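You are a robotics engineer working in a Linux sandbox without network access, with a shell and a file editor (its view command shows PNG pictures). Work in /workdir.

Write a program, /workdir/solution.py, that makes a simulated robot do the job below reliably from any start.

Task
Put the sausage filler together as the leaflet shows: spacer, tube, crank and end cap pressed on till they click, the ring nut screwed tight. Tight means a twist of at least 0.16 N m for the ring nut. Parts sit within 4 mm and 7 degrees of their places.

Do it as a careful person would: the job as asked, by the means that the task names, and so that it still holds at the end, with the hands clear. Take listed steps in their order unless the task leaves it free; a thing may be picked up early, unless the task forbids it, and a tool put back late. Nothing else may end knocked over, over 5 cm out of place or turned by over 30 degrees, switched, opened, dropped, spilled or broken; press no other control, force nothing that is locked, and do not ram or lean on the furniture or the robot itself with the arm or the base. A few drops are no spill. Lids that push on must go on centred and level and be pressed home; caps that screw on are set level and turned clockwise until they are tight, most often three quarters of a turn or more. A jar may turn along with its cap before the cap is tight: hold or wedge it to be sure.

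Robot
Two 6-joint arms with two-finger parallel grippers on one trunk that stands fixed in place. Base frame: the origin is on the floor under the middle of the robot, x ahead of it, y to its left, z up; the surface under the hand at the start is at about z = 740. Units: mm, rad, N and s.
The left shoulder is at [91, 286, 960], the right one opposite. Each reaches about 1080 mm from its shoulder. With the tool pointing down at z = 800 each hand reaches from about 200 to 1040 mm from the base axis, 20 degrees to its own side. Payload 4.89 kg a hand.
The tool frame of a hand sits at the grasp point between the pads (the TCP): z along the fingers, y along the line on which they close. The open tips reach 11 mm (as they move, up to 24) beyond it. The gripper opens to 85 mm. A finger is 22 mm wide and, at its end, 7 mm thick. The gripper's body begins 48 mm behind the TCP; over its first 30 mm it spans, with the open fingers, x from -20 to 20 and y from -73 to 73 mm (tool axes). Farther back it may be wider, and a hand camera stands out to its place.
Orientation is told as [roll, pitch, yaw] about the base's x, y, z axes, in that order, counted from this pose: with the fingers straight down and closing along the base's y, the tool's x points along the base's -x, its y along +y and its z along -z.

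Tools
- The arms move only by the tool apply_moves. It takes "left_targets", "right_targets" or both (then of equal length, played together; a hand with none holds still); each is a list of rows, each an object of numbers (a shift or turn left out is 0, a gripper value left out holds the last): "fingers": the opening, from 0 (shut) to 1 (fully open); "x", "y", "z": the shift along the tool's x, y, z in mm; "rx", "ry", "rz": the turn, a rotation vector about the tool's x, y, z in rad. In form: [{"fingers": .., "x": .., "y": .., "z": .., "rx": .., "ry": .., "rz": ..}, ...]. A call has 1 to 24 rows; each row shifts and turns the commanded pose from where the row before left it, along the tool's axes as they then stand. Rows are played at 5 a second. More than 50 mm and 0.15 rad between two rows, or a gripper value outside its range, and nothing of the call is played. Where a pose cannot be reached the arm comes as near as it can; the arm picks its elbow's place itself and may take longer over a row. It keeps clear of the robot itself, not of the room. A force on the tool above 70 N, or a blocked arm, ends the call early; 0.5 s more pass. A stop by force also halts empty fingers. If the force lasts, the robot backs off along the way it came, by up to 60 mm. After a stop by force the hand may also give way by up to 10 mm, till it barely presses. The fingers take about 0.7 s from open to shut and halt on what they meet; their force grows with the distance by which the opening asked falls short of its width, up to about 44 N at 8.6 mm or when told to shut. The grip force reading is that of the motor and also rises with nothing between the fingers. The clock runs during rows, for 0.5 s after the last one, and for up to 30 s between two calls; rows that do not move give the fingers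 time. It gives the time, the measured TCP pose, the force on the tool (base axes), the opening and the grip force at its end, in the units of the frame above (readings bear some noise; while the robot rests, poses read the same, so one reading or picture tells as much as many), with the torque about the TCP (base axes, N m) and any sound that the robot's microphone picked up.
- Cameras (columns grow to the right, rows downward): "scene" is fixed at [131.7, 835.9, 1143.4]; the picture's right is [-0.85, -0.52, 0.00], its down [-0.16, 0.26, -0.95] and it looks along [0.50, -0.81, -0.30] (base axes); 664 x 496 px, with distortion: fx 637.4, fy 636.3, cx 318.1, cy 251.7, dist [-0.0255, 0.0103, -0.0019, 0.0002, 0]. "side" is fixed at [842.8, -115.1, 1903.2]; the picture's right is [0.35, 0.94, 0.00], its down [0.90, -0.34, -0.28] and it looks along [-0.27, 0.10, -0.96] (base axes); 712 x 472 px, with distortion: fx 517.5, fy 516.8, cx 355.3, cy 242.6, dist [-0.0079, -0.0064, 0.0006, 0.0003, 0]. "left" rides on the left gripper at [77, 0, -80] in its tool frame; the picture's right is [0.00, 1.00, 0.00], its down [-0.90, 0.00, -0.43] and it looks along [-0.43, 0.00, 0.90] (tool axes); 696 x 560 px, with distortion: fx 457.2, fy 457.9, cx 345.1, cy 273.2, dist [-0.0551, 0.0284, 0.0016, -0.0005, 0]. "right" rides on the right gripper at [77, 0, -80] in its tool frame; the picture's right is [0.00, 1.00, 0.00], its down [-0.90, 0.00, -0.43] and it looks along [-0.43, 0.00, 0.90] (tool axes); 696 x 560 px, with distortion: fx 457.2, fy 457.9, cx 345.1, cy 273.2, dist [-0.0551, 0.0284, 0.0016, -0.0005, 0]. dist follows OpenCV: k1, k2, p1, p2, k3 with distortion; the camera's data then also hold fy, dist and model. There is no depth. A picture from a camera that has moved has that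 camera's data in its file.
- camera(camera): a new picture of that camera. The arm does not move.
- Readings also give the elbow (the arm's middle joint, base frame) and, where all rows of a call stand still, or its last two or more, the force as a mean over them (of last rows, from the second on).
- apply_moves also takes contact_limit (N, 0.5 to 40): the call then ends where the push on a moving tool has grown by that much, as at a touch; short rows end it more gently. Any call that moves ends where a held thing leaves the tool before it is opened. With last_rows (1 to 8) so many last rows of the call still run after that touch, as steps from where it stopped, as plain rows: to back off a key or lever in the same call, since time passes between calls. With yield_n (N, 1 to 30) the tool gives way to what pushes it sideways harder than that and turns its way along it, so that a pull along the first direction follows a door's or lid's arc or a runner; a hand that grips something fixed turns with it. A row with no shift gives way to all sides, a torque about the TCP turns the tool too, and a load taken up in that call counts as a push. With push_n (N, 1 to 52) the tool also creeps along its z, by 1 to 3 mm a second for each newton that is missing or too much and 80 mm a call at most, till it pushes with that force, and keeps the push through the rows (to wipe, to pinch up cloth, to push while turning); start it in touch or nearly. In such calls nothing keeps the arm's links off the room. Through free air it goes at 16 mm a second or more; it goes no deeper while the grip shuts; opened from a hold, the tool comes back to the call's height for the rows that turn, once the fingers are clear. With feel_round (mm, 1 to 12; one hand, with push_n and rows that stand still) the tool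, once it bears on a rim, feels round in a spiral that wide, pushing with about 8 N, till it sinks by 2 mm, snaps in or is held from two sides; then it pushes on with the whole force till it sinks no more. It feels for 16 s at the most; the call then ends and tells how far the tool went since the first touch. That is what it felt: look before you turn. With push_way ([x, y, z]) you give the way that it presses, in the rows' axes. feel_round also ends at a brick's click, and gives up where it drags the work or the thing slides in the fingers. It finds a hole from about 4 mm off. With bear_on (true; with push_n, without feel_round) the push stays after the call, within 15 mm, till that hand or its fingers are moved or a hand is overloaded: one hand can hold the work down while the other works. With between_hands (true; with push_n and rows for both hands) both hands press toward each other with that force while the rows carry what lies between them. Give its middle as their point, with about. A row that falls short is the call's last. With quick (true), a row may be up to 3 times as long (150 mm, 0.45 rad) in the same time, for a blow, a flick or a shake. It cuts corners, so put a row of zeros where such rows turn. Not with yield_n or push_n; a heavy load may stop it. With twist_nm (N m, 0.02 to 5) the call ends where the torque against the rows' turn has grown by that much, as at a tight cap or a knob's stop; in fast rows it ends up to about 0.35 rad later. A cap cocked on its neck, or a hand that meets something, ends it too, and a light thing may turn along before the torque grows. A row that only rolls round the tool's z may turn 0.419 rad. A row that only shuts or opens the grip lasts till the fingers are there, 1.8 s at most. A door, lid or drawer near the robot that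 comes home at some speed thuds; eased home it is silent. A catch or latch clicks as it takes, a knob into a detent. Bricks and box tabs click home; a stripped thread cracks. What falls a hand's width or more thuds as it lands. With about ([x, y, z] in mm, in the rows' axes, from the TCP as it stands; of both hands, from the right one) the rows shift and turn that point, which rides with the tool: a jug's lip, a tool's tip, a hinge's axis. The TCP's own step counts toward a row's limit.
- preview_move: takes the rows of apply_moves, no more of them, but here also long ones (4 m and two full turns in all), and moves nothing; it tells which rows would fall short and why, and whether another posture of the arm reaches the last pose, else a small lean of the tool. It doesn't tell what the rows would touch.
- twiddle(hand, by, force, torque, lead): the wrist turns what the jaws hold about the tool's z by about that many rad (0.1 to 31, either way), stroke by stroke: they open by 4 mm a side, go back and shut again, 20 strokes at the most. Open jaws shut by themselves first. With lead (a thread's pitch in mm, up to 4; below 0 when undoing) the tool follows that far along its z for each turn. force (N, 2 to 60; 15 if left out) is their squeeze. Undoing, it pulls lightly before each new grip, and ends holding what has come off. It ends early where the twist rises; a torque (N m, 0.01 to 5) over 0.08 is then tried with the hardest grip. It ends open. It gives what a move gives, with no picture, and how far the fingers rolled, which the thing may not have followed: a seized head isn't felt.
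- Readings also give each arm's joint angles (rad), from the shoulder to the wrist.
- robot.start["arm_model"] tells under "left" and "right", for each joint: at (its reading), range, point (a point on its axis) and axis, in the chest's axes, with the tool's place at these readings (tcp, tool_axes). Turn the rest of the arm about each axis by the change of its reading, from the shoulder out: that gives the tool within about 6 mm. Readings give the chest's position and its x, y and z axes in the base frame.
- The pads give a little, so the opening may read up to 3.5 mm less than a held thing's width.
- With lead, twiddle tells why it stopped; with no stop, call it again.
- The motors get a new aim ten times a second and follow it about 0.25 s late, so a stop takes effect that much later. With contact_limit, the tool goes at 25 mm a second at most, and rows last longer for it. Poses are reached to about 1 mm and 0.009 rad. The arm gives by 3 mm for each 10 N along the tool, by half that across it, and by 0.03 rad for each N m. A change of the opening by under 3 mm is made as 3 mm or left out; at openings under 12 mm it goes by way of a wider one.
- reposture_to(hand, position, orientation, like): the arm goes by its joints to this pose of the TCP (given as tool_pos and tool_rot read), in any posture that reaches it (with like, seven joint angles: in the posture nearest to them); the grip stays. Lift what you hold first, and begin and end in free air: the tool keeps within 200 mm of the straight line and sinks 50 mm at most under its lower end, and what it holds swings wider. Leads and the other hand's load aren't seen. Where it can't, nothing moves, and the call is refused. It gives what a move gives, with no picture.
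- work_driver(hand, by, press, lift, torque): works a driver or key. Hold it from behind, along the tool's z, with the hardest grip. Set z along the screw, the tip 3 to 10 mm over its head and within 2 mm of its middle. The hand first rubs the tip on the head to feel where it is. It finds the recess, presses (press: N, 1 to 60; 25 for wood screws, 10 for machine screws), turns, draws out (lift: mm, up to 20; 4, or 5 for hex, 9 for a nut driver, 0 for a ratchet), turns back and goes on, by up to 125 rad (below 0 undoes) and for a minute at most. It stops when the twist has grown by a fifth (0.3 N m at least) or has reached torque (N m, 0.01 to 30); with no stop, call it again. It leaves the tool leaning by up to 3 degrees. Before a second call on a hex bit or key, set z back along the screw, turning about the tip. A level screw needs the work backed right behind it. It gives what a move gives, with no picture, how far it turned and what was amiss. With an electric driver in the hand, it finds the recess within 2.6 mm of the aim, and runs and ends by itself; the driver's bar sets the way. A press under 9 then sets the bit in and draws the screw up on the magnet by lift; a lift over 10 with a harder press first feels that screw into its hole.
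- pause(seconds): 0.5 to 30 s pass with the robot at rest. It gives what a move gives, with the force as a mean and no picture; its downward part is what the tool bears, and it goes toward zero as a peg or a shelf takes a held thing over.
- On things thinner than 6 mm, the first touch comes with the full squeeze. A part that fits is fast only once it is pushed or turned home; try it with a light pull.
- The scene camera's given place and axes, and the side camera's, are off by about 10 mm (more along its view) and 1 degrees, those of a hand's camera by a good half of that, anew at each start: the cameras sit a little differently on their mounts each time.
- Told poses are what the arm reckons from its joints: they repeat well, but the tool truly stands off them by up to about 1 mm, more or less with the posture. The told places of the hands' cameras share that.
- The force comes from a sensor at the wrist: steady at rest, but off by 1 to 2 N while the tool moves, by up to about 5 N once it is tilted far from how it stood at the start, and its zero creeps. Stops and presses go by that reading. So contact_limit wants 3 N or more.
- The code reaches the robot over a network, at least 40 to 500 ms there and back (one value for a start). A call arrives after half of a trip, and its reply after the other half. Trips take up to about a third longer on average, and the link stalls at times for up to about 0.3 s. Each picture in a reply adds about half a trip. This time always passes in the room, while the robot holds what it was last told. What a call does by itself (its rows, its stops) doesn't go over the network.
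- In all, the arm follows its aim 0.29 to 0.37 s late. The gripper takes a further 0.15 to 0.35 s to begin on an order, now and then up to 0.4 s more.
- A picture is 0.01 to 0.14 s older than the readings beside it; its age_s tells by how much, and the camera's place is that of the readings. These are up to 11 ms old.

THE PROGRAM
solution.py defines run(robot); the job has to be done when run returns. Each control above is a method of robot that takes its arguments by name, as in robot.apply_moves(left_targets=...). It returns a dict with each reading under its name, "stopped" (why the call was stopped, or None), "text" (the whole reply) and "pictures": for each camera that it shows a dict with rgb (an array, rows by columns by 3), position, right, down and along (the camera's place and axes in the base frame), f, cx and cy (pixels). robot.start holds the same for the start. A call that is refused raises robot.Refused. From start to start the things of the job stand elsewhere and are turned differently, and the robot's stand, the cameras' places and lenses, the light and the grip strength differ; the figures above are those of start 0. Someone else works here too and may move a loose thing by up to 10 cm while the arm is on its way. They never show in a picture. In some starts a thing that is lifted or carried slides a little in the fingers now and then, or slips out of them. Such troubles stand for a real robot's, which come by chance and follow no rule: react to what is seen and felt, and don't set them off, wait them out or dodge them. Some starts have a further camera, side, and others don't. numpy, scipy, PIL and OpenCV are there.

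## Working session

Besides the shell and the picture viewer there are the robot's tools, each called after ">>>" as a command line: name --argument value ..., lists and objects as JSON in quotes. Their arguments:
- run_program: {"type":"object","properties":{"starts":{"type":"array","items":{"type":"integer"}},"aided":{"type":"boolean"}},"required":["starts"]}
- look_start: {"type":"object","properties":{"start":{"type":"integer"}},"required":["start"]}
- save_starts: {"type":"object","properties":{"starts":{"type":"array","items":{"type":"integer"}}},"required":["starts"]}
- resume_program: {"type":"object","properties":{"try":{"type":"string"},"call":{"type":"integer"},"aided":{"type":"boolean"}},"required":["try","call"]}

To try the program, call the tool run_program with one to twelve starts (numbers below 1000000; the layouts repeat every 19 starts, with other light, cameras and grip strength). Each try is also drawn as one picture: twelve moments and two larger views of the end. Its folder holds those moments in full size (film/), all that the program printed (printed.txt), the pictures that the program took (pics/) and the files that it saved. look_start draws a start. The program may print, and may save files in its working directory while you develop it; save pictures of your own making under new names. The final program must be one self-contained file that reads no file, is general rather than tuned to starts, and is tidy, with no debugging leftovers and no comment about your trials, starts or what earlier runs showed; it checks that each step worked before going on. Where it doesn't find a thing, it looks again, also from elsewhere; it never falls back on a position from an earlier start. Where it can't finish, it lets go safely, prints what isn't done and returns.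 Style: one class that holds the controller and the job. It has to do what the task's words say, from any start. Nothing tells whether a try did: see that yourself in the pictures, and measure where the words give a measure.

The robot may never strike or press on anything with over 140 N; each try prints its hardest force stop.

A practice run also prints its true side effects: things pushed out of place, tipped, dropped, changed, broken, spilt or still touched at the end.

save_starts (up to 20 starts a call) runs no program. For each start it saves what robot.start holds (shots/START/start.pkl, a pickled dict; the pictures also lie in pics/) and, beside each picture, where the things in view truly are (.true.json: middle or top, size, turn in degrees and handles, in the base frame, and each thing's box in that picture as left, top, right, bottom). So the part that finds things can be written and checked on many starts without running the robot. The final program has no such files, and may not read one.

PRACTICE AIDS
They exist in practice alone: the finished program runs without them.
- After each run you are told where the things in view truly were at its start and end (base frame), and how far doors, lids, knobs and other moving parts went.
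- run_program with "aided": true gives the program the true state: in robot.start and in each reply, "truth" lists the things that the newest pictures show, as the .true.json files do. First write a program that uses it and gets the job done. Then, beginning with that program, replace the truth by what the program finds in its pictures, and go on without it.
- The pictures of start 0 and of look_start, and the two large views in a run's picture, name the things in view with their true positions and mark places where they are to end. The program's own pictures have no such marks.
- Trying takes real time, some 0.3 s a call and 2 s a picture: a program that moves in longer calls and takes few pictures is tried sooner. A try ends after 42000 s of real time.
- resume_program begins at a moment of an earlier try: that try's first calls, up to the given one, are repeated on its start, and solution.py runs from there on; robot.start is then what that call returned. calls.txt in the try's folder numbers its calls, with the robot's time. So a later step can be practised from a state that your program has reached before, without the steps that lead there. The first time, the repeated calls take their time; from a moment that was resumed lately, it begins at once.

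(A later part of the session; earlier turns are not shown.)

View /workdir/tmp/all_side.png

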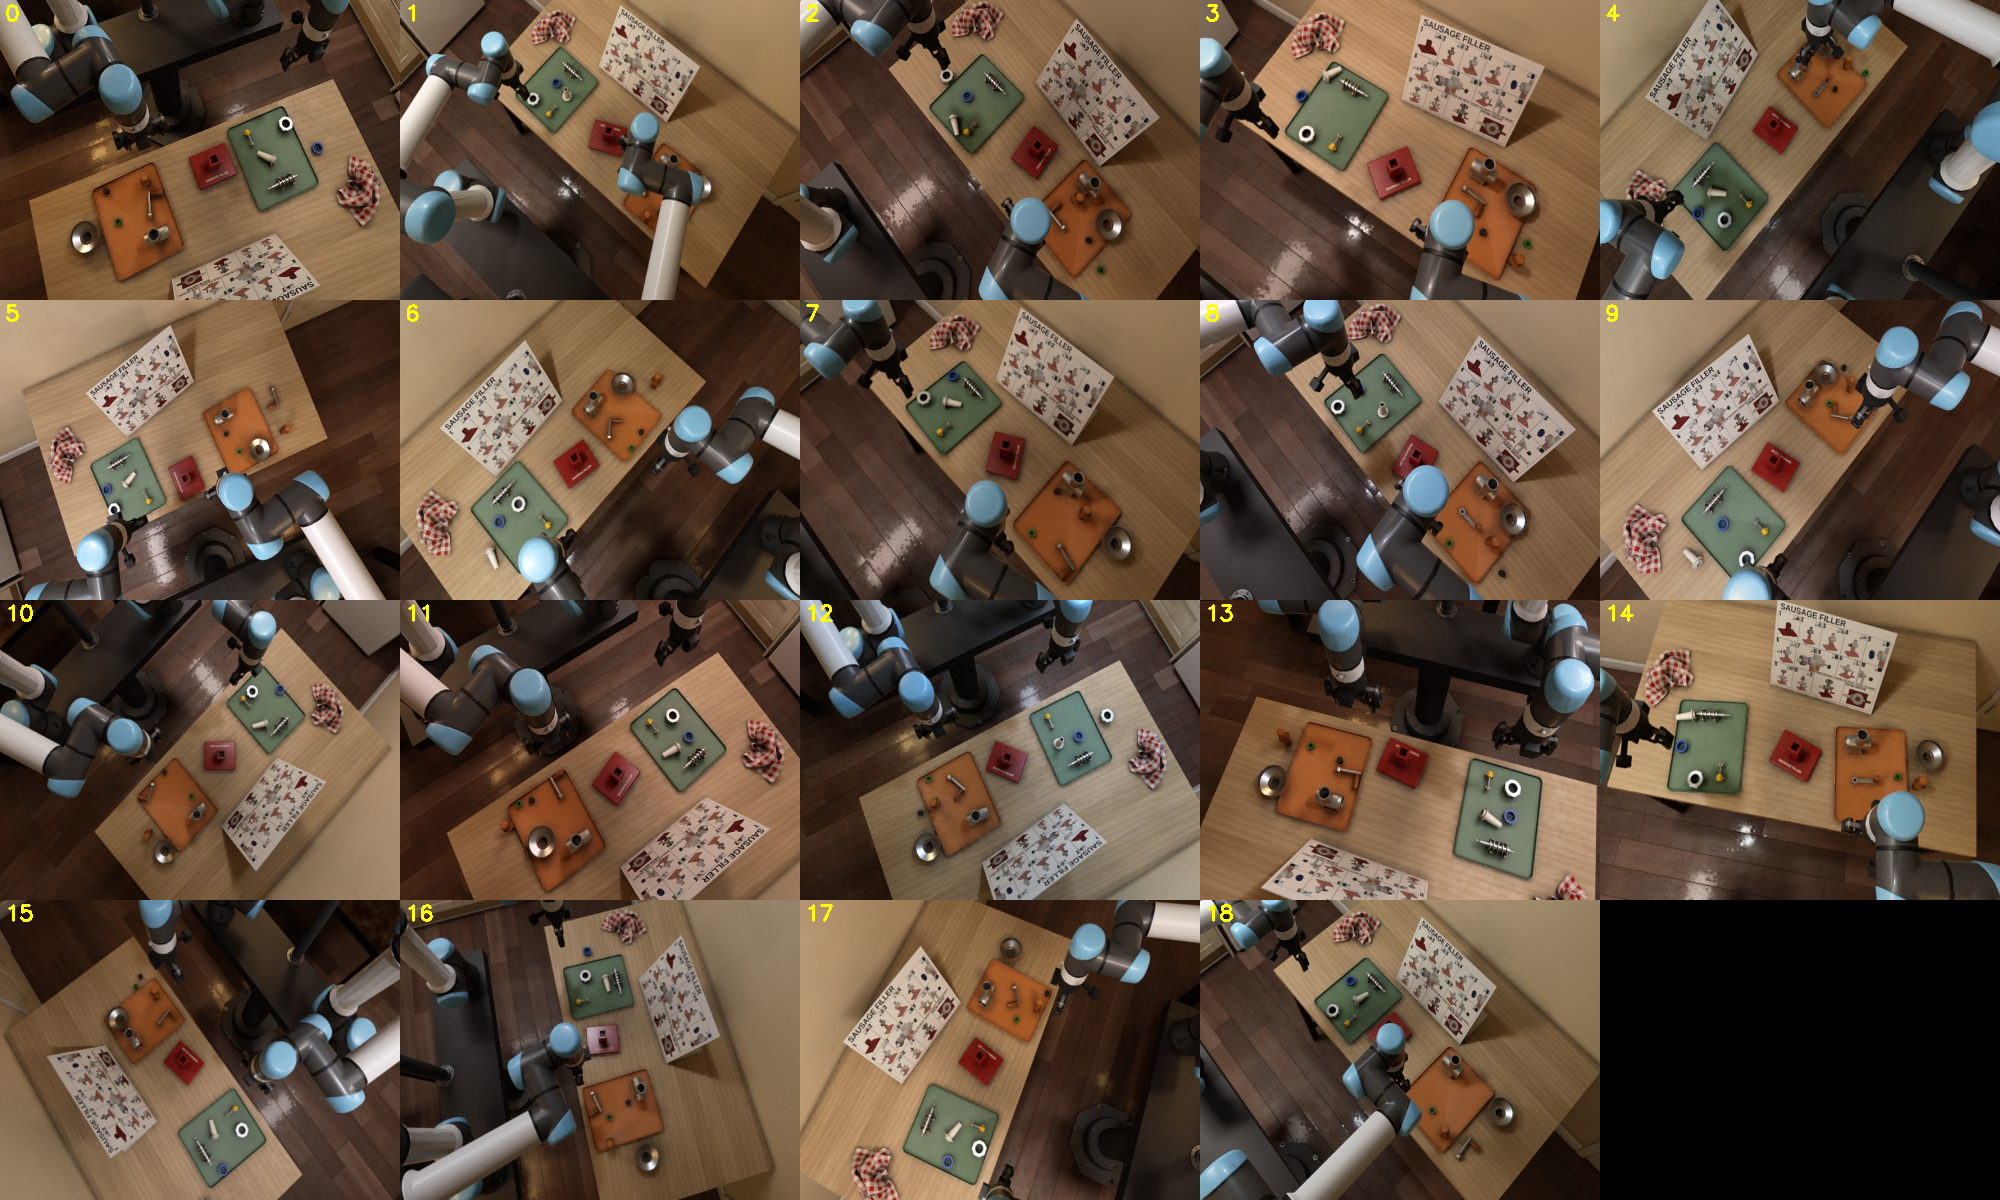

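View /workdir/tmp/all_scene.png

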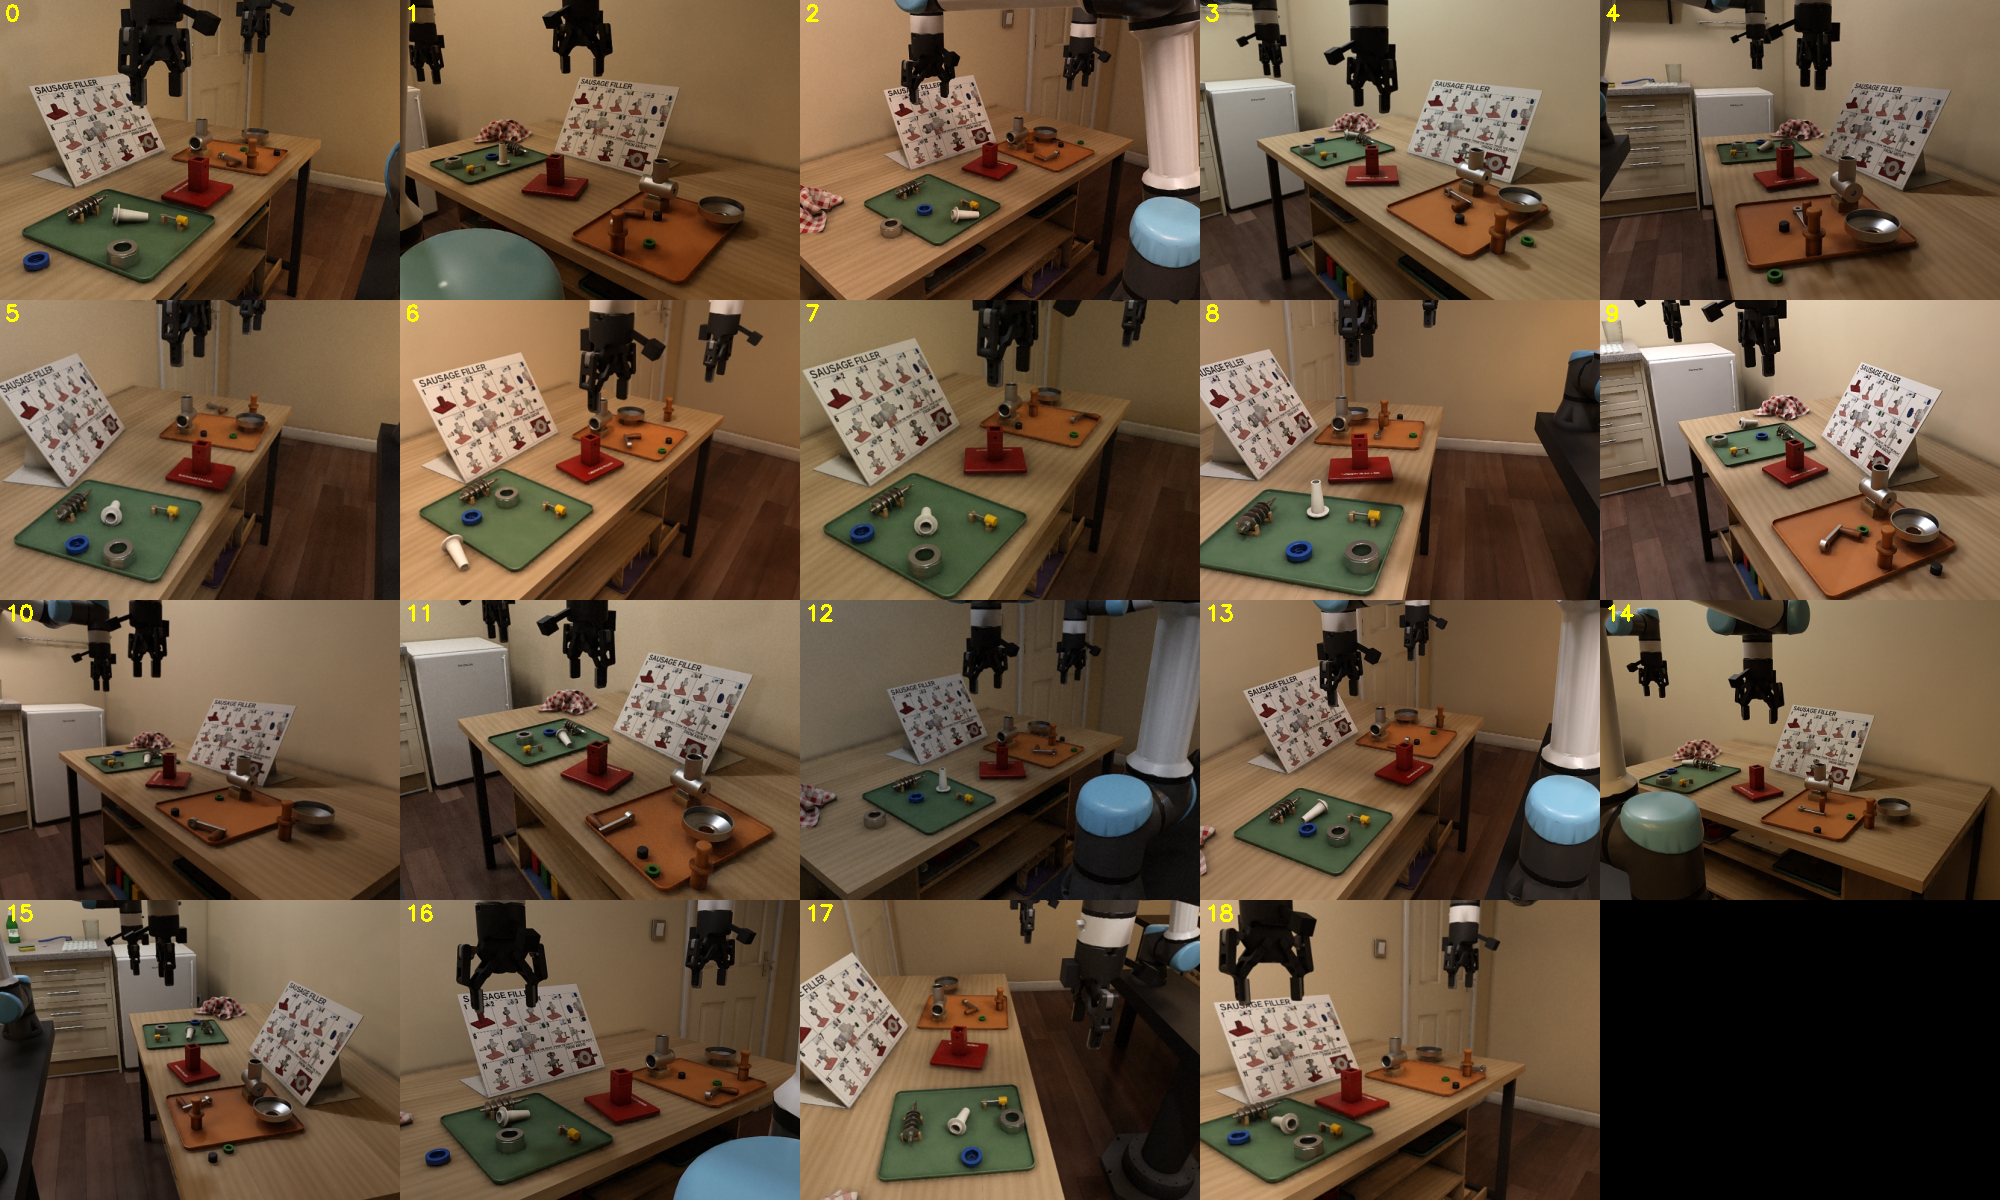

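```bash
cd /workdir; python3 -c "
import json,glob,collections
T=collections.defaultdict(dict)
for s in range(19):
    for f in glob.glob(f'shots/{s}/pics/*.true.json'):
        for t in json.load(open(f))['things']:
            T[t['name']][s]=t
for n,d in T.items():
    print(n)
    for s in sorted(d):
        t=d[s]; print('  ',s,t['centre'],t['size'],t['yaw'],t['tilt'],t['foot_top_z'],{k:v for k,v in t.items() if k not in ('name','centre','size','yaw','tilt','foot_top_z','box')} or '')
"

```

```text
filler stand
   0 [590.0, 46.0, 790.0] [160.0, 130.0, 100.0] 91.0 0 [740.0, 840.0] 
   1 [645.0, 113.0, 790.0] [160.0, 130.0, 100.0] 114.0 0 [740.0, 840.0] 
   2 [793.0, 40.0, 790.0] [160.0, 130.0, 100.0] 9.0 0 [740.0, 840.0] 
   3 [745.0, 71.0, 790.0] [160.0, 130.0, 100.0] -36.0 0 [740.0, 840.0] 
   4 [661.0, -1.0, 790.0] [160.0, 130.0, 100.0] 6.0 0 [740.0, 840.0] 
   5 [603.0, -58.0, 790.0] [160.0, 130.0, 100.0] -178.0 0 [740.0, 840.0] 
   6 [828.0, -46.0, 790.0] [160.0, 130.0, 100.0] -101.0 0 [740.0, 840.0] 
   7 [859.0, 65.0, 790.0] [160.0, 130.0, 100.0] 31.0 0 [740.0, 840.0] 
   8 [673.0, -73.0, 790.0] [160.0, 130.0, 100.0] -164.0 0 [740.0, 840.0] 
   9 [722.0, 42.0, 790.0] [160.0, 130.0, 100.0] 10.0 0 [740.0, 840.0] 
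   10 [748.0, 112.0, 790.0] [160.0, 130.0, 100.0] -134.0 0 [740.0, 840.0] 
   11 [690.0, 88.0, 790.0] [160.0, 130.0, 100.0] 110.0 0 [740.0, 840.0] 
   12 [659.0, -23.0, 790.0] [160.0, 130.0, 100.0] 43.0 0 [740.0, 840.0] 
   13 [550.0, -39.0, 790.0] [160.0, 130.0, 100.0] -100.0 0 [740.0, 840.0] 
   14 [765.0, 4.0, 790.0] [160.0, 130.0, 100.0] -109.0 0 [740.0, 840.0] 
   15 [651.0, 33.0, 790.0] [160.0, 130.0, 100.0] -78.0 0 [740.0, 840.0] 
   16 [669.0, -19.0, 790.0] [160.0, 130.0, 100.0] -9.0 0 [740.0, 840.0] 
   17 [857.0, 13.0, 790.0] [160.0, 130.0, 100.0] -13.0 0 [740.0, 840.0] 
   18 [801.0, -34.0, 790.0] [160.0, 130.0, 100.0] -4.0 0 [740.0, 840.0] 
filler barrel
   0 [745.0, -235.0, 807.0] [126.0, 46.0, 88.0] -86.0 90 [744.0, 871.0] 
   1 [724.0, -177.0, 807.0] [126.0, 46.0, 88.0] -87.0 90 [744.0, 871.0] 
   2 [852.0, -189.0, 807.0] [126.0, 46.0, 88.0] -90.0 90 [744.0, 871.0] 
   3 [897.0, -199.0, 807.0] [126.0, 46.0, 88.0] -89.0 90 [744.0, 871.0] 
   4 [741.0, -242.0, 807.0] [126.0, 46.0, 88.0] -91.0 90 [744.0, 871.0] 
   5 [774.0, -320.0, 807.0] [126.0, 46.0, 88.0] -85.0 90 [744.0, 871.0] 
   6 [934.0, -257.0, 807.0] [126.0, 46.0, 88.0] -85.0 90 [744.0, 871.0] 
   7 [947.0, -199.0, 807.0] [126.0, 46.0, 88.0] -89.0 90 [744.0, 871.0] 
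   8 [797.0, -324.0, 807.0] [126.0, 46.0, 88.0] -87.0 90 [744.0, 871.0] 
   9 [797.0, -249.0, 807.0] [126.0, 46.0, 88.0] -89.0 90 [744.0, 871.0] 
   10 [843.0, -139.0, 807.0] [126.0, 46.0, 88.0] -91.0 90 [744.0, 871.0] 
   11 [797.0, -149.0, 807.0] [126.0, 46.0, 88.0] -89.0 90 [744.0, 871.0] 
   12 [796.0, -226.0, 807.0] [126.0, 46.0, 88.0] -88.0 90 [744.0, 871.0] 
   13 [747.0, -249.0, 807.0] [126.0, 46.0, 88.0] -89.0 90 [744.0, 871.0] 
   14 [832.0, -218.0, 807.0] [126.0, 46.0, 88.0] -82.0 90 [744.0, 871.0] 
   15 [782.0, -188.0, 807.0] [126.0, 46.0, 88.0] -88.0 90 [744.0, 871.0] 
   16 [773.0, -274.0, 807.0] [126.0, 46.0, 88.0] -88.0 90 [744.0, 871.0] 
   17 [936.0, -235.0, 807.0] [126.0, 46.0, 88.0] -94.0 90 [744.0, 871.0] 
   18 [890.0, -329.0, 807.0] [126.0, 46.0, 88.0] -89.0 90 [744.0, 871.0] 
lock pin
   0 [549.0, 225.0, 763.0] [20.0, 20.0, 66.0] -89.0 90 [753.0, 773.0] 
   1 [568.0, 395.0, 763.0] [20.0, 20.0, 66.0] -93.0 90 [753.0, 773.0] 
   2 [654.0, 286.0, 763.0] [20.0, 20.0, 66.0] -87.0 90 [753.0, 773.0] 
   3 [721.0, 305.0, 763.0] [20.0, 20.0, 66.0] -89.0 90 [753.0, 773.0] 
   4 [569.0, 281.0, 763.0] [20.0, 20.0, 66.0] -90.0 90 [753.0, 773.0] 
   5 [604.0, 151.0, 763.0] [20.0, 20.0, 66.0] -85.0 90 [753.0, 773.0] 
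   6 [764.0, 195.0, 763.0] [20.0, 20.0, 66.0] -90.0 90 [753.0, 773.0] 
   7 [753.0, 314.0, 763.0] [20.0, 20.0, 66.0] -94.0 90 [753.0, 773.0] 
   8 [605.0, 164.0, 763.0] [20.0, 20.0, 66.0] -93.0 90 [753.0, 773.0] 
   9 [616.0, 238.0, 763.0] [20.0, 20.0, 66.0] -90.0 90 [753.0, 773.0] 
   10 [668.0, 378.0, 763.0] [20.0, 20.0, 66.0] -92.0 90 [753.0, 773.0] 
   11 [610.0, 324.0, 763.0] [20.0, 20.0, 66.0] -85.0 90 [753.0, 773.0] 
   12 [599.0, 230.0, 763.0] [20.0, 20.0, 66.0] -91.0 90 [753.0, 773.0] 
   13 [541.0, 282.0, 763.0] [20.0, 20.0, 66.0] -92.0 90 [753.0, 773.0] 
   14 [662.0, 268.0, 763.0] [20.0, 20.0, 66.0] -83.0 90 [753.0, 773.0] 
   15 [599.0, 332.0, 763.0] [20.0, 20.0, 66.0] -93.0 90 [753.0, 773.0] 
   16 [617.0, 180.0, 763.0] [20.0, 20.0, 66.0] -91.0 90 [753.0, 773.0] 
   17 [768.0, 245.0, 763.0] [20.0, 20.0, 66.0] -88.0 90 [753.0, 773.0] 
   18 [711.0, 127.0, 763.0] [20.0, 20.0, 66.0] -90.0 90 [753.0, 773.0] 
feed auger
   0 [745.0, 280.0, 767.0] [34.0, 34.0, 128.0] 1.0 90 [749.0, 785.0] 
   1 [767.0, 437.0, 767.0] [34.0, 34.0, 128.0] -3.0 90 [749.0, 785.0] 
   2 [849.0, 347.0, 767.0] [34.0, 34.0, 128.0] 3.0 90 [749.0, 785.0] 
   3 [918.0, 358.0, 767.0] [34.0, 34.0, 128.0] 1.0 90 [749.0, 785.0] 
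   4 [767.0, 330.0, 767.0] [34.0, 34.0, 128.0] 0.0 90 [749.0, 785.0] 
   5 [795.0, 221.0, 767.0] [34.0, 34.0, 128.0] 5.0 90 [749.0, 785.0] 
   6 [961.0, 246.0, 767.0] [34.0, 34.0, 128.0] 0.0 90 [749.0, 785.0] 
   7 [953.0, 352.0, 767.0] [34.0, 34.0, 128.0] -4.0 90 [749.0, 785.0] 
   8 [805.0, 206.0, 767.0] [34.0, 34.0, 128.0] -3.0 90 [749.0, 785.0] 
   9 [814.0, 288.0, 767.0] [34.0, 34.0, 128.0] 0.0 90 [749.0, 785.0] 
   10 [867.0, 423.0, 767.0] [34.0, 34.0, 128.0] -2.0 90 [749.0, 785.0] 
   11 [802.0, 394.0, 767.0] [34.0, 34.0, 128.0] 5.0 90 [749.0, 785.0] 
   12 [798.0, 276.0, 767.0] [34.0, 34.0, 128.0] -1.0 90 [749.0, 785.0] 
   13 [740.0, 326.0, 767.0] [34.0, 34.0, 128.0] -2.0 90 [749.0, 785.0] 
   14 [853.0, 341.0, 767.0] [34.0, 34.0, 128.0] 7.0 90 [749.0, 785.0] 
   15 [799.0, 372.0, 767.0] [34.0, 34.0, 128.0] -3.0 90 [749.0, 785.0] 
   16 [815.0, 227.0, 767.0] [34.0, 34.0, 128.0] -1.0 90 [749.0, 785.0] 
   17 [964.0, 302.0, 767.0] [34.0, 34.0, 128.0] 2.0 90 [749.0, 785.0] 
   18 [909.0, 177.0, 767.0] [34.0, 34.0, 128.0] 0.0 90 [749.0, 785.0] 
thrust collar
   0 [644.0, -367.0, 749.0] [26.0, 26.0, 11.0] -90.0 0 [744.0, 755.0] 
   1 [552.0, -260.0, 749.0] [26.0, 26.0, 11.0] 179.0 0 [744.0, 755.0] 
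   2 [693.0, -424.0, 745.0] [26.0, 26.0, 11.0] 66.0 0 [740.0, 751.0] 
   3 [790.0, -431.0, 745.0] [26.0, 26.0, 11.0] 32.0 0 [740.0, 751.0] 
   4 [517.0, -453.0, 745.0] [26.0, 26.0, 11.0] -147.0 0 [740.0, 751.0] 
   5 [611.0, -344.0, 749.0] [26.0, 26.0, 11.0] 163.0 0 [744.0, 755.0] 
   6 [699.0, -261.0, 749.0] [26.0, 26.0, 11.0] 119.0 0 [744.0, 755.0] 
   7 [728.0, -195.0, 749.0] [26.0, 26.0, 11.0] 85.0 0 [744.0, 755.0] 
   8 [572.0, -363.0, 749.0] [26.0, 26.0, 11.0] -102.0 0 [744.0, 755.0] 
   9 [718.0, -303.0, 749.0] [26.0, 26.0, 11.0] 111.0 0 [744.0, 755.0] 
   10 [776.0, -118.0, 749.0] [26.0, 26.0, 11.0] 143.0 0 [744.0, 755.0] 
   11 [562.0, -290.0, 749.0] [26.0, 26.0, 11.0] -141.0 0 [744.0, 755.0] 
   12 [567.0, -367.0, 749.0] [26.0, 26.0, 11.0] 143.0 0 [744.0, 755.0] 
   13 [580.0, -392.0, 749.0] [26.0, 26.0, 11.0] -93.0 0 [744.0, 755.0] 
   14 [754.0, -384.0, 749.0] [26.0, 26.0, 11.0] 4.0 0 [744.0, 755.0] 
   15 [635.0, -403.0, 745.0] [26.0, 26.0, 11.0] 5.0 0 [740.0, 751.0] 
   16 [616.0, -349.0, 749.0] [26.0, 26.0, 11.0] -78.0 0 [744.0, 755.0] 
   17 [779.0, -212.0, 749.0] [26.0, 26.0, 11.0] -100.0 0 [744.0, 755.0] 
   18 [720.0, -384.0, 749.0] [26.0, 26.0, 11.0] -73.0 0 [744.0, 755.0] 
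feed hopper
   0 [653.0, -490.0, 764.0] [104.0, 101.0, 48.0] -87.0 0 [740.0, 788.0] 
   1 [739.0, -335.0, 768.0] [104.0, 101.0, 48.0] 178.0 0 [744.0, 792.0] 
   2 [817.0, -334.0, 768.0] [104.0, 101.0, 48.0] 174.0 0 [744.0, 792.0] 
   3 [888.0, -347.0, 768.0] [104.0, 101.0, 48.0] -5.0 0 [744.0, 792.0] 
   4 [720.0, -402.0, 768.0] [104.0, 101.0, 48.0] 16.0 0 [744.0, 792.0] 
   5 [579.0, -432.0, 768.0] [104.0, 101.0, 48.0] 95.0 0 [744.0, 792.0] 
   6 [907.0, -418.0, 768.0] [104.0, 101.0, 48.0] -53.0 0 [744.0, 792.0] 
   7 [913.0, -432.0, 764.0] [104.0, 101.0, 48.0] 116.0 0 [740.0, 788.0] 
   8 [796.0, -463.0, 768.0] [104.0, 101.0, 48.0] -162.0 0 [744.0, 792.0] 
   9 [802.0, -373.0, 768.0] [104.0, 101.0, 48.0] -90.0 0 [744.0, 792.0] 
   10 [854.0, -374.0, 764.0] [104.0, 101.0, 48.0] 8.0 0 [740.0, 788.0] 
   11 [726.0, -269.0, 768.0] [104.0, 101.0, 48.0] 163.0 0 [744.0, 792.0] 
   12 [804.0, -464.0, 764.0] [104.0, 101.0, 48.0] 56.0 0 [740.0, 788.0] 
   13 [736.0, -470.0, 764.0] [104.0, 101.0, 48.0] 179.0 0 [740.0, 788.0] 
   14 [840.0, -486.0, 764.0] [104.0, 101.0, 48.0] -165.0 0 [740.0, 788.0] 
   15 [789.0, -312.0, 768.0] [104.0, 101.0, 48.0] -89.0 0 [744.0, 792.0] 
   16 [740.0, -538.0, 764.0] [104.0, 101.0, 48.0] -91.0 0 [740.0, 788.0] 
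   17 [923.0, -487.0, 764.0] [104.0, 101.0, 48.0] -101.0 0 [740.0, 788.0] 
   18 [915.0, -582.0, 764.0] [104.0, 101.0, 48.0] 112.0 0 [740.0, 788.0] 
meat pusher
   0 [554.0, -220.0, 789.0] [42.0, 42.0, 91.0] -106.0 0 [744.0, 835.0] 
   1 [494.0, -220.0, 789.0] [42.0, 42.0, 91.0] -117.0 0 [744.0, 835.0] 
   2 [789.0, -194.0, 789.0] [42.0, 42.0, 91.0] -85.0 0 [744.0, 835.0] 
   3 [717.0, -407.0, 785.0] [42.0, 42.0, 91.0] 98.0 0 [740.0, 831.0] 
   4 [600.0, -409.0, 789.0] [42.0, 42.0, 91.0] 115.0 0 [744.0, 835.0] 
   5 [612.0, -581.0, 785.0] [42.0, 42.0, 91.0] -100.0 0 [740.0, 831.0] 
   6 [810.0, -537.0, 785.0] [42.0, 42.0, 91.0] 46.0 0 [740.0, 831.0] 
   7 [904.0, -291.0, 789.0] [42.0, 42.0, 91.0] 144.0 0 [744.0, 835.0] 
   8 [686.0, -462.0, 789.0] [42.0, 42.0, 91.0] 125.0 0 [744.0, 835.0] 
   9 [691.0, -411.0, 789.0] [42.0, 42.0, 91.0] 136.0 0 [744.0, 835.0] 
   10 [746.0, -380.0, 785.0] [42.0, 42.0, 91.0] 117.0 0 [740.0, 831.0] 
   11 [613.0, -355.0, 785.0] [42.0, 42.0, 91.0] 145.0 0 [740.0, 831.0] 
   12 [674.0, -371.0, 789.0] [42.0, 42.0, 91.0] 172.0 0 [744.0, 835.0] 
   13 [587.0, -485.0, 785.0] [42.0, 42.0, 91.0] 98.0 0 [740.0, 831.0] 
   14 [736.0, -455.0, 785.0] [42.0, 42.0, 91.0] -94.0 0 [740.0, 831.0] 
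   15 [581.0, -293.0, 789.0] [42.0, 42.0, 91.0] -14.0 0 [744.0, 835.0] 
   16 [594.0, -446.0, 789.0] [42.0, 42.0, 91.0] 87.0 0 [744.0, 835.0] 
   17 [707.0, -288.0, 789.0] [42.0, 42.0, 91.0] -38.0 0 [744.0, 835.0] 
   18 [691.0, -475.0, 789.0] [42.0, 42.0, 91.0] -135.0 0 [744.0, 835.0] 
star spacer
   0 [680.0, 475.0, 748.0] [45.0, 45.0, 16.0] -104.0 0 [740.0, 756.0] 
   1 [678.0, 467.0, 752.0] [45.0, 45.0, 16.0] -83.0 0 [744.0, 760.0] 
   2 [728.0, 393.0, 752.0] [45.0, 45.0, 16.0] -157.0 0 [744.0, 760.0] 
   3 [792.0, 519.0, 751.0] [45.0, 45.0, 16.0] 136.0 11 [737.0, 765.0] 
   4 [682.0, 448.0, 752.0] [45.0, 45.0, 16.0] -84.0 0 [744.0, 760.0] 
   5 [705.0, 324.0, 752.0] [45.0, 45.0, 16.0] 69.0 0 [744.0, 760.0] 
   6 [894.0, 329.0, 752.0] [45.0, 45.0, 16.0] -132.0 0 [744.0, 760.0] 
   7 [934.0, 463.0, 752.0] [45.0, 45.0, 16.0] 119.0 0 [744.0, 760.0] 
   8 [687.0, 289.0, 752.0] [45.0, 45.0, 16.0] -37.0 0 [744.0, 760.0] 
   9 [733.0, 329.0, 752.0] [45.0, 45.0, 16.0] 154.0 0 [744.0, 760.0] 
   10 [748.0, 549.0, 753.0] [45.0, 45.0, 16.0] -48.0 4 [743.0, 763.0] 
   11 [722.0, 430.0, 752.0] [45.0, 45.0, 16.0] -27.0 0 [744.0, 760.0] 
   12 [710.0, 320.0, 752.0] [45.0, 45.0, 16.0] 79.0 0 [744.0, 760.0] 
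   13 [635.0, 373.0, 752.0] [45.0, 45.0, 16.0] 0.0 0 [744.0, 760.0] 
   14 [723.0, 436.0, 752.0] [45.0, 45.0, 16.0] 38.0 0 [744.0, 760.0] 
   15 [772.0, 488.0, 752.0] [45.0, 45.0, 16.0] -12.0 0 [744.0, 760.0] 
   16 [698.0, 428.0, 748.0] [45.0, 45.0, 16.0] 35.0 0 [740.0, 756.0] 
   17 [827.0, 404.0, 752.0] [45.0, 45.0, 16.0] -89.0 0 [744.0, 760.0] 
   18 [830.0, 273.0, 752.0] [45.0, 45.0, 16.0] -63.0 0 [744.0, 760.0] 
sausage tube
   0 [638.0, 261.0, 761.0] [45.0, 45.0, 76.0] -138.0 101 [731.0, 790.0] 
   1 [666.0, 386.0, 782.0] [45.0, 45.0, 76.0] -93.0 0 [744.0, 820.0] 
   2 [614.0, 339.0, 761.0] [45.0, 45.0, 76.0] 175.0 101 [724.0, 798.0] 
   3 [926.0, 468.0, 761.0] [45.0, 45.0, 76.0] -23.0 101 [731.0, 790.0] 
   4 [676.0, 341.0, 761.0] [45.0, 45.0, 76.0] -144.0 101 [731.0, 790.0] 
   5 [704.0, 204.0, 761.0] [45.0, 45.0, 76.0] -62.0 101 [731.0, 790.0] 
   6 [817.0, 427.0, 757.0] [45.0, 45.0, 76.0] 108.0 101 [722.0, 791.0] 
   7 [848.0, 373.0, 761.0] [45.0, 45.0, 76.0] -52.0 101 [731.0, 790.0] 
   8 [703.0, 155.0, 782.0] [45.0, 45.0, 76.0] -93.0 0 [744.0, 820.0] 
   9 [741.0, 482.0, 756.0] [45.0, 45.0, 76.0] 63.0 101 [722.0, 790.0] 
   10 [793.0, 356.0, 761.0] [45.0, 45.0, 76.0] -122.0 101 [731.0, 790.0] 
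   11 [729.0, 334.0, 761.0] [45.0, 45.0, 76.0] -98.0 101 [731.0, 790.0] 
   12 [697.0, 222.0, 782.0] [45.0, 45.0, 76.0] -91.0 0 [744.0, 820.0] 
   13 [661.0, 307.0, 761.0] [45.0, 45.0, 76.0] 74.0 101 [731.0, 790.0] 
   14 [830.0, 444.0, 764.0] [45.0, 45.0, 76.0] 106.0 94 [739.0, 790.0] 
   15 [711.0, 337.0, 761.0] [45.0, 45.0, 76.0] -111.0 101 [731.0, 790.0] 
   16 [757.0, 234.0, 761.0] [45.0, 45.0, 76.0] -88.0 101 [731.0, 790.0] 
   17 [851.0, 301.0, 761.0] [45.0, 45.0, 76.0] -82.0 101 [729.0, 792.0] 
   18 [811.0, 175.0, 761.0] [45.0, 45.0, 76.0] 62.0 101 [724.0, 797.0] 
ring nut
   0 [553.0, 385.0, 759.0] [59.0, 59.0, 30.0] 109.0 0 [744.0, 774.0] 
   1 [548.0, 498.0, 759.0] [59.0, 59.0, 30.0] 18.0 0 [744.0, 774.0] 
   2 [716.0, 516.0, 755.0] [59.0, 59.0, 30.0] 127.0 0 [740.0, 770.0] 
   3 [686.0, 410.0, 759.0] [59.0, 59.0, 30.0] 146.0 0 [744.0, 774.0] 
   4 [582.0, 388.0, 759.0] [59.0, 59.0, 30.0] -95.0 0 [744.0, 774.0] 
   5 [610.0, 315.0, 759.0] [59.0, 59.0, 30.0] -149.0 0 [744.0, 774.0] 
   6 [883.0, 229.0, 759.0] [59.0, 59.0, 30.0] 115.0 0 [744.0, 774.0] 
   7 [776.0, 469.0, 759.0] [59.0, 59.0, 30.0] 65.0 0 [744.0, 774.0] 
   8 [575.0, 291.0, 759.0] [59.0, 59.0, 30.0] -175.0 0 [744.0, 774.0] 
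   9 [580.0, 349.0, 759.0] [59.0, 59.0, 30.0] -170.0 0 [744.0, 774.0] 
   10 [657.0, 434.0, 759.0] [59.0, 59.0, 30.0] 6.0 0 [744.0, 774.0] 
   11 [620.0, 417.0, 759.0] [59.0, 59.0, 30.0] -60.0 0 [744.0, 774.0] 
   12 [693.0, 478.0, 755.0] [59.0, 59.0, 30.0] -142.0 0 [740.0, 770.0] 
   13 [546.0, 366.0, 759.0] [59.0, 59.0, 30.0] 134.0 0 [744.0, 774.0] 
   14 [620.0, 349.0, 759.0] [59.0, 59.0, 30.0] 176.0 0 [744.0, 774.0] 
   15 [608.0, 419.0, 759.0] [59.0, 59.0, 30.0] 168.0 0 [744.0, 774.0] 
   16 [658.0, 294.0, 759.0] [59.0, 59.0, 30.0] -82.0 0 [744.0, 774.0] 
   17 [729.0, 312.0, 759.0] [59.0, 59.0, 30.0] -135.0 0 [744.0, 774.0] 
   18 [676.0, 213.0, 759.0] [59.0, 59.0, 30.0] -82.0 0 [744.0, 774.0] 
hand crank
   0 [640.0, -211.0, 756.0] [96.0, 24.0, 60.0] 166.0 86 [739.0, 772.0] 
   1 [605.0, -169.0, 756.0] [96.0, 24.0, 60.0] 19.0 86 [739.0, 772.0] 
   2 [709.0, -194.0, 756.0] [96.0, 24.0, 60.0] 89.0 86 [739.0, 772.0] 
   3 [800.0, -207.0, 756.0] [96.0, 24.0, 60.0] -93.0 86 [739.0, 772.0] 
   4 [625.0, -269.0, 774.0] [96.0, 24.0, 60.0] -92.0 0 [744.0, 804.0] 
   5 [774.0, -582.0, 752.0] [96.0, 24.0, 60.0] 178.0 86 [735.0, 768.0] 
   6 [805.0, -267.0, 756.0] [96.0, 24.0, 60.0] -51.0 86 [739.0, 772.0] 
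   7 [733.0, -326.0, 756.0] [96.0, 24.0, 60.0] -102.0 86 [739.0, 772.0] 
   8 [683.0, -359.0, 774.0] [96.0, 24.0, 60.0] -89.0 0 [744.0, 804.0] 
   9 [652.0, -315.0, 756.0] [96.0, 24.0, 60.0] 30.0 86 [739.0, 772.0] 
   10 [599.0, -268.0, 756.0] [96.0, 24.0, 60.0] -64.0 86 [739.0, 772.0] 
   11 [592.0, -111.0, 756.0] [96.0, 24.0, 60.0] -178.0 86 [739.0, 772.0] 
   12 [648.0, -285.0, 756.0] [96.0, 24.0, 60.0] 27.0 86 [739.0, 772.0] 
   13 [658.0, -224.0, 756.0] [96.0, 24.0, 60.0] 96.0 86 [739.0, 772.0] 
   14 [721.0, -263.0, 774.0] [96.0, 24.0, 60.0] -83.0 0 [744.0, 804.0] 
   15 [603.0, -168.0, 756.0] [96.0, 24.0, 60.0] -165.0 86 [739.0, 772.0] 
   16 [550.0, -278.0, 756.0] [96.0, 24.0, 60.0] -76.0 86 [739.0, 772.0] 
   17 [841.0, -296.0, 756.0] [96.0, 24.0, 60.0] 128.0 86 [739.0, 772.0] 
   18 [718.0, -592.0, 752.0] [96.0, 24.0, 60.0] 6.0 86 [735.0, 768.0] 
end cap
   0 [527.0, -381.0, 753.0] [22.0, 22.0, 18.0] 144.0 0 [744.0, 762.0] 
   1 [666.0, -211.0, 753.0] [22.0, 22.0, 18.0] 15.0 0 [744.0, 762.0] 
   2 [729.0, -325.0, 753.0] [22.0, 22.0, 18.0] 19.0 0 [744.0, 762.0] 
   3 [741.0, -286.0, 753.0] [22.0, 22.0, 18.0] 144.0 0 [744.0, 762.0] 
   4 [574.0, -303.0, 753.0] [22.0, 22.0, 18.0] -38.0 0 [744.0, 762.0] 
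   5 [707.0, -314.0, 753.0] [22.0, 22.0, 18.0] 42.0 0 [744.0, 762.0] 
   6 [713.0, -340.0, 753.0] [22.0, 22.0, 18.0] -18.0 0 [744.0, 762.0] 
   7 [900.0, -169.0, 753.0] [22.0, 22.0, 18.0] 96.0 0 [744.0, 762.0] 
   8 [647.0, -562.0, 749.0] [22.0, 22.0, 18.0] 48.0 0 [740.0, 758.0] 
   9 [772.0, -472.0, 749.0] [22.0, 22.0, 18.0] -14.0 0 [740.0, 758.0] 
   10 [607.0, -142.0, 753.0] [22.0, 22.0, 18.0] 40.0 0 [744.0, 762.0] 
   11 [578.0, -241.0, 753.0] [22.0, 22.0, 18.0] 88.0 0 [744.0, 762.0] 
   12 [674.0, -452.0, 749.0] [22.0, 22.0, 18.0] -129.0 0 [740.0, 758.0] 
   13 [602.0, -268.0, 753.0] [22.0, 22.0, 18.0] -52.0 0 [744.0, 762.0] 
   14 [606.0, -357.0, 753.0] [22.0, 22.0, 18.0] -77.0 0 [744.0, 762.0] 
   15 [587.0, -428.0, 749.0] [22.0, 22.0, 18.0] 173.0 0 [740.0, 758.0] 
   16 [718.0, -313.0, 753.0] [22.0, 22.0, 18.0] 142.0 0 [744.0, 762.0] 
   17 [690.0, -375.0, 753.0] [22.0, 22.0, 18.0] -61.0 0 [744.0, 762.0] 
   18 [657.0, -337.0, 753.0] [22.0, 22.0, 18.0] -90.0 0 [744.0, 762.0] 
green tray
   0 [641.0, 287.0, 754.0] [270.0, 330.0, 27.0] -89.0 0 [740.0, 767.0] 
   1 [663.0, 451.0, 754.0] [270.0, 330.0, 27.0] -93.0 0 [740.0, 767.0] 
   2 [744.0, 351.0, 754.0] [270.0, 330.0, 27.0] -87.0 0 [740.0, 767.0] 
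   3 [813.0, 366.0, 754.0] [270.0, 330.0, 27.0] -89.0 0 [740.0, 767.0] 
   4 [662.0, 340.0, 754.0] [270.0, 330.0, 27.0] -90.0 0 [740.0, 767.0] 
   5 [691.0, 220.0, 754.0] [270.0, 330.0, 27.0] -85.0 0 [740.0, 767.0] 
   6 [857.0, 255.0, 754.0] [270.0, 330.0, 27.0] -90.0 0 [740.0, 767.0] 
   7 [850.0, 368.0, 754.0] [270.0, 330.0, 27.0] -94.0 0 [740.0, 767.0] 
   8 [701.0, 220.0, 754.0] [270.0, 330.0, 27.0] -93.0 0 [740.0, 767.0] 
   10 [763.0, 435.0, 754.0] [270.0, 330.0, 27.0] -92.0 0 [740.0, 767.0] 
   11 [697.0, 393.0, 754.0] [270.0, 330.0, 27.0] -85.0 0 [740.0, 767.0] 
   12 [693.0, 287.0, 754.0] [270.0, 330.0, 27.0] -91.0 0 [740.0, 767.0] 
   13 [636.0, 339.0, 754.0] [270.0, 330.0, 27.0] -92.0 0 [740.0, 767.0] 
   14 [748.0, 338.0, 754.0] [270.0, 330.0, 27.0] -83.0 0 [740.0, 767.0] 
   15 [696.0, 387.0, 754.0] [270.0, 330.0, 27.0] -93.0 0 [740.0, 767.0] 
   16 [711.0, 238.0, 754.0] [270.0, 330.0, 27.0] -91.0 0 [740.0, 767.0] 
   17 [859.0, 308.0, 754.0] [270.0, 330.0, 27.0] -88.0 0 [740.0, 767.0] 
   18 [805.0, 187.0, 754.0] [270.0, 330.0, 27.0] -90.0 0 [740.0, 767.0] 
orange tray
   0 [658.0, -295.0, 755.0] [270.0, 330.0, 30.0] -87.0 0 [740.0, 770.0] 
   1 [636.0, -235.0, 755.0] [270.0, 330.0, 30.0] -88.0 0 [740.0, 770.0] 
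   2 [761.0, -242.0, 755.0] [270.0, 330.0, 30.0] -92.0 0 [740.0, 770.0] 
   3 [807.0, -255.0, 755.0] [270.0, 330.0, 30.0] -90.0 0 [740.0, 770.0] 
   4 [649.0, -294.0, 755.0] [270.0, 330.0, 30.0] -92.0 0 [740.0, 770.0] 
   6 [848.0, -319.0, 755.0] [270.0, 330.0, 30.0] -87.0 0 [740.0, 770.0] 
   7 [857.0, -255.0, 755.0] [270.0, 330.0, 30.0] -90.0 0 [740.0, 770.0] 
   8 [708.0, -382.0, 755.0] [270.0, 330.0, 30.0] -89.0 0 [740.0, 770.0] 
   9 [707.0, -305.0, 755.0] [270.0, 330.0, 30.0] -90.0 0 [740.0, 770.0] 
   10 [751.0, -193.0, 755.0] [270.0, 330.0, 30.0] -92.0 0 [740.0, 770.0] 
   11 [707.0, -205.0, 755.0] [270.0, 330.0, 30.0] -90.0 0 [740.0, 770.0] 
   12 [706.0, -284.0, 755.0] [270.0, 330.0, 30.0] -89.0 0 [740.0, 770.0] 
   13 [657.0, -305.0, 755.0] [270.0, 330.0, 30.0] -90.0 0 [740.0, 770.0] 
   14 [749.0, -284.0, 755.0] [270.0, 330.0, 30.0] -83.0 0 [740.0, 770.0] 
   15 [693.0, -245.0, 755.0] [270.0, 330.0, 30.0] -89.0 0 [740.0, 770.0] 
   16 [684.0, -332.0, 755.0] [270.0, 330.0, 30.0] -89.0 0 [740.0, 770.0] 
   17 [841.0, -283.0, 755.0] [270.0, 330.0, 30.0] -95.0 0 [740.0, 770.0] 
   18 [800.0, -386.0, 755.0] [270.0, 330.0, 30.0] -90.0 0 [740.0, 770.0] 
napkinTraceback (most recent call last):
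  File "<string>", line 11, in <module>
    t=d[s]; print('  ',s,t['centre'],t['size'],t['yaw'],t['tilt'],t['foot_top_z'],{k:v for k,v in t.items() if k not in ('name','centre','size','yaw','tilt','foot_top_z','box')} or '')
                                     ~^^^^^^^^
KeyError: 'size'
```

```bash
cd /workdir; cat > lib0.py <<'EOF'
import numpy as np, cv2, pickle, json, glob
from scipy.spatial.transform import Rotation as Rot
def K(p): return np.array([[p['f'],0,p['cx']],[0,p.get('fy',p['f']),p['cy']],[0,0,1.]])
def Rc(p): return np.array([p['right'],p['down'],p['along']],float).T
def ray(p,uv):
    uv=np.asarray(uv,float).reshape(-1,1,2)
    n=cv2.undistortPoints(uv,K(p),np.array(p['dist'],float)).reshape(-1,2)
    return np.c_[n,np.ones(len(n))]@Rc(p).T
def onz(p,uv,z):
    d=ray(p,uv); o=np.array(p['position'])
    return o+d*((z-o[2])/d[:,2:3])
def proj(p,X):
    X=(np.asarray(X,float).reshape(-1,3)-p['position'])@Rc(p)
    return cv2.projectPoints(X,np.zeros(3),np.zeros(3),K(p),np.array(p['dist'],float))[0].reshape(-1,2)
def start(s): return pickle.load(open(f'/workdir/shots/{s}/start.pkl','rb'))
EOF
python3 -c "
from lib0 import *
d=start(0)
p=d['pictures']
print(onz(p['side'],[[305,443],[490,368]],742))
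print(onz(p['right'],[[289,432],[615,432]],742))
print(onz(p['scene'],[[126,312],[283,275]],742))
for s in range(19):
  for f in glob.glob(f'shots/{s}/pics/*.true.json'):
    for t in json.load(open(f))['things']:
        if 'size' not in t: print(s,t)
"

```

```text
[[ 894.4261336  -247.31781416  742.        ]
 [ 890.852577    181.12910298  742.        ]]
[[ 894.82285787 -233.29213005  742.        ]
 [ 897.99074044  192.28146833  742.        ]]
[[893.79541762 189.74676078 742.        ]
 [779.81669969 -91.17483456 742.        ]]
4 {'name': 'napkin', 'centre': [874.0, 576.0, 765.0], 'corners': [[751.0, 593.0, 748.0], [889.0, 465.0, 748.0], [996.0, 531.0, 742.0], [875.0, 648.0, 772.0]], 'top_z': 816.0, 'own_corners': [[912.0, 621.0, 741.0], [751.0, 593.0, 748.0], [905.0, 506.0, 776.0], [996.0, 531.0, 742.0]], 'lies_open': 0.21, 'box': [45, 268, 120, 357]}
4 {'name': 'napkin', 'centre': [874.0, 576.0, 765.0], 'corners': [[751.0, 593.0, 748.0], [889.0, 465.0, 748.0], [996.0, 531.0, 742.0], [875.0, 648.0, 772.0]], 'top_z': 816.0, 'own_corners': [[912.0, 621.0, 741.0], [751.0, 593.0, 748.0], [905.0, 506.0, 776.0], [996.0, 531.0, 742.0]], 'lies_open': 0.21, 'box': [282, 197, 372, 232]}
4 {'name': 'napkin', 'centre': [874.0, 576.0, 765.0], 'corners': [[751.0, 593.0, 748.0], [889.0, 465.0, 748.0], [996.0, 531.0, 742.0], [875.0, 648.0, 772.0]], 'top_z': 816.0, 'own_corners': [[912.0, 621.0, 741.0], [751.0, 593.0, 748.0], [905.0, 506.0, 776.0], [996.0, 531.0, 742.0]], 'lies_open': 0.21}
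4 {'name': 'napkin', 'centre': [874.0, 576.0, 765.0], 'corners': [[751.0, 593.0, 748.0], [889.0, 465.0, 748.0], [996.0, 531.0, 742.0], [875.0, 648.0, 772.0]], 'top_z': 816.0, 'own_corners': [[912.0, 621.0, 741.0], [751.0, 593.0, 748.0], [905.0, 506.0, 776.0], [996.0, 531.0, 742.0]], 'lies_open': 0.21, 'box': [383, 241, 571, 443]}
```

```bash
cd /workdir; cat > solution.py <<'EOF'
import numpy as np, os, sys, pickle
from scipy.spatial.transform import Rotation as Rot
R0=np.diag([-1.,1,-1])
def rot(rpy): return Rot.from_euler('xyz',rpy).as_matrix()@R0
class B:
    def __init__(s,r):
        s.r=r; s.last=r.start
        s.p={h:np.array(r.start[h+'_tool_pos']) for h in('left','right')}
        s.R={h:rot(r.start[h+'_tool_rot']) for h in('left','right')}
    def go(s,h,p,R,**k):
        p0,Ra=s.p[h],s.R[h]
        rv=Rot.from_matrix(Ra.T@R).as_rotvec()
        n=int(max(1,np.ceil(np.linalg.norm(p-p0)/45),np.ceil(np.linalg.norm(rv)/.14)))
        rows=[]
        for i in range(n):
            Ri=Ra@Rot.from_rotvec(rv*i/n).as_matrix()
            d=Ri.T@(p-p0)/n
            rows.append(dict(x=d[0],y=d[1],z=d[2],rx=rv[0]/n,ry=rv[1]/n,rz=rv[2]/n))
        for i in range(0,n,24):
            s.last=s.r.apply_moves(**{h+'_targets':rows[i:i+24]},**k)
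        s.p[h]=np.array(p,float); s.R[h]=R
        print(h,np.round(p),s.last[h+'_tool_pos'],s.last[h+'_tool_rot'],s.last['stopped'],list(s.last['pictures']),s.last['t'])
def run(robot):
    print(os.getcwd(),os.listdir('.'),sys.path, os.path.exists('/workdir/lib0.py'), os.cpu_count())
    print(dir(robot))
    b=B(robot)
    b.go('left',b.p['left']+[0,100,50],b.R['left'])
    print(b.last['text'])
    print({k:v for k,v in b.last.items() if k not in('text','pictures')})
    R=rot([0,-0.6,0])
    n=np.array([np.cos(.52),0,-np.sin(.52)]); up=np.array([np.sin(.52),0,np.cos(.52)])
    o=np.array([897,-22,742.])
    def look(y,u,d):
        c=o+up*u+np.array([0,y,0])-n*d
        b.go('right',c-R@np.array([77,0,-80.]),R)
        r=robot.camera(camera='right')
    look(0,170,380)
    for u in (260,180,100):
        for y in (-160,-80,0,80,160):
            look(y,u,190)
EOF
```

```text
(no output)
```

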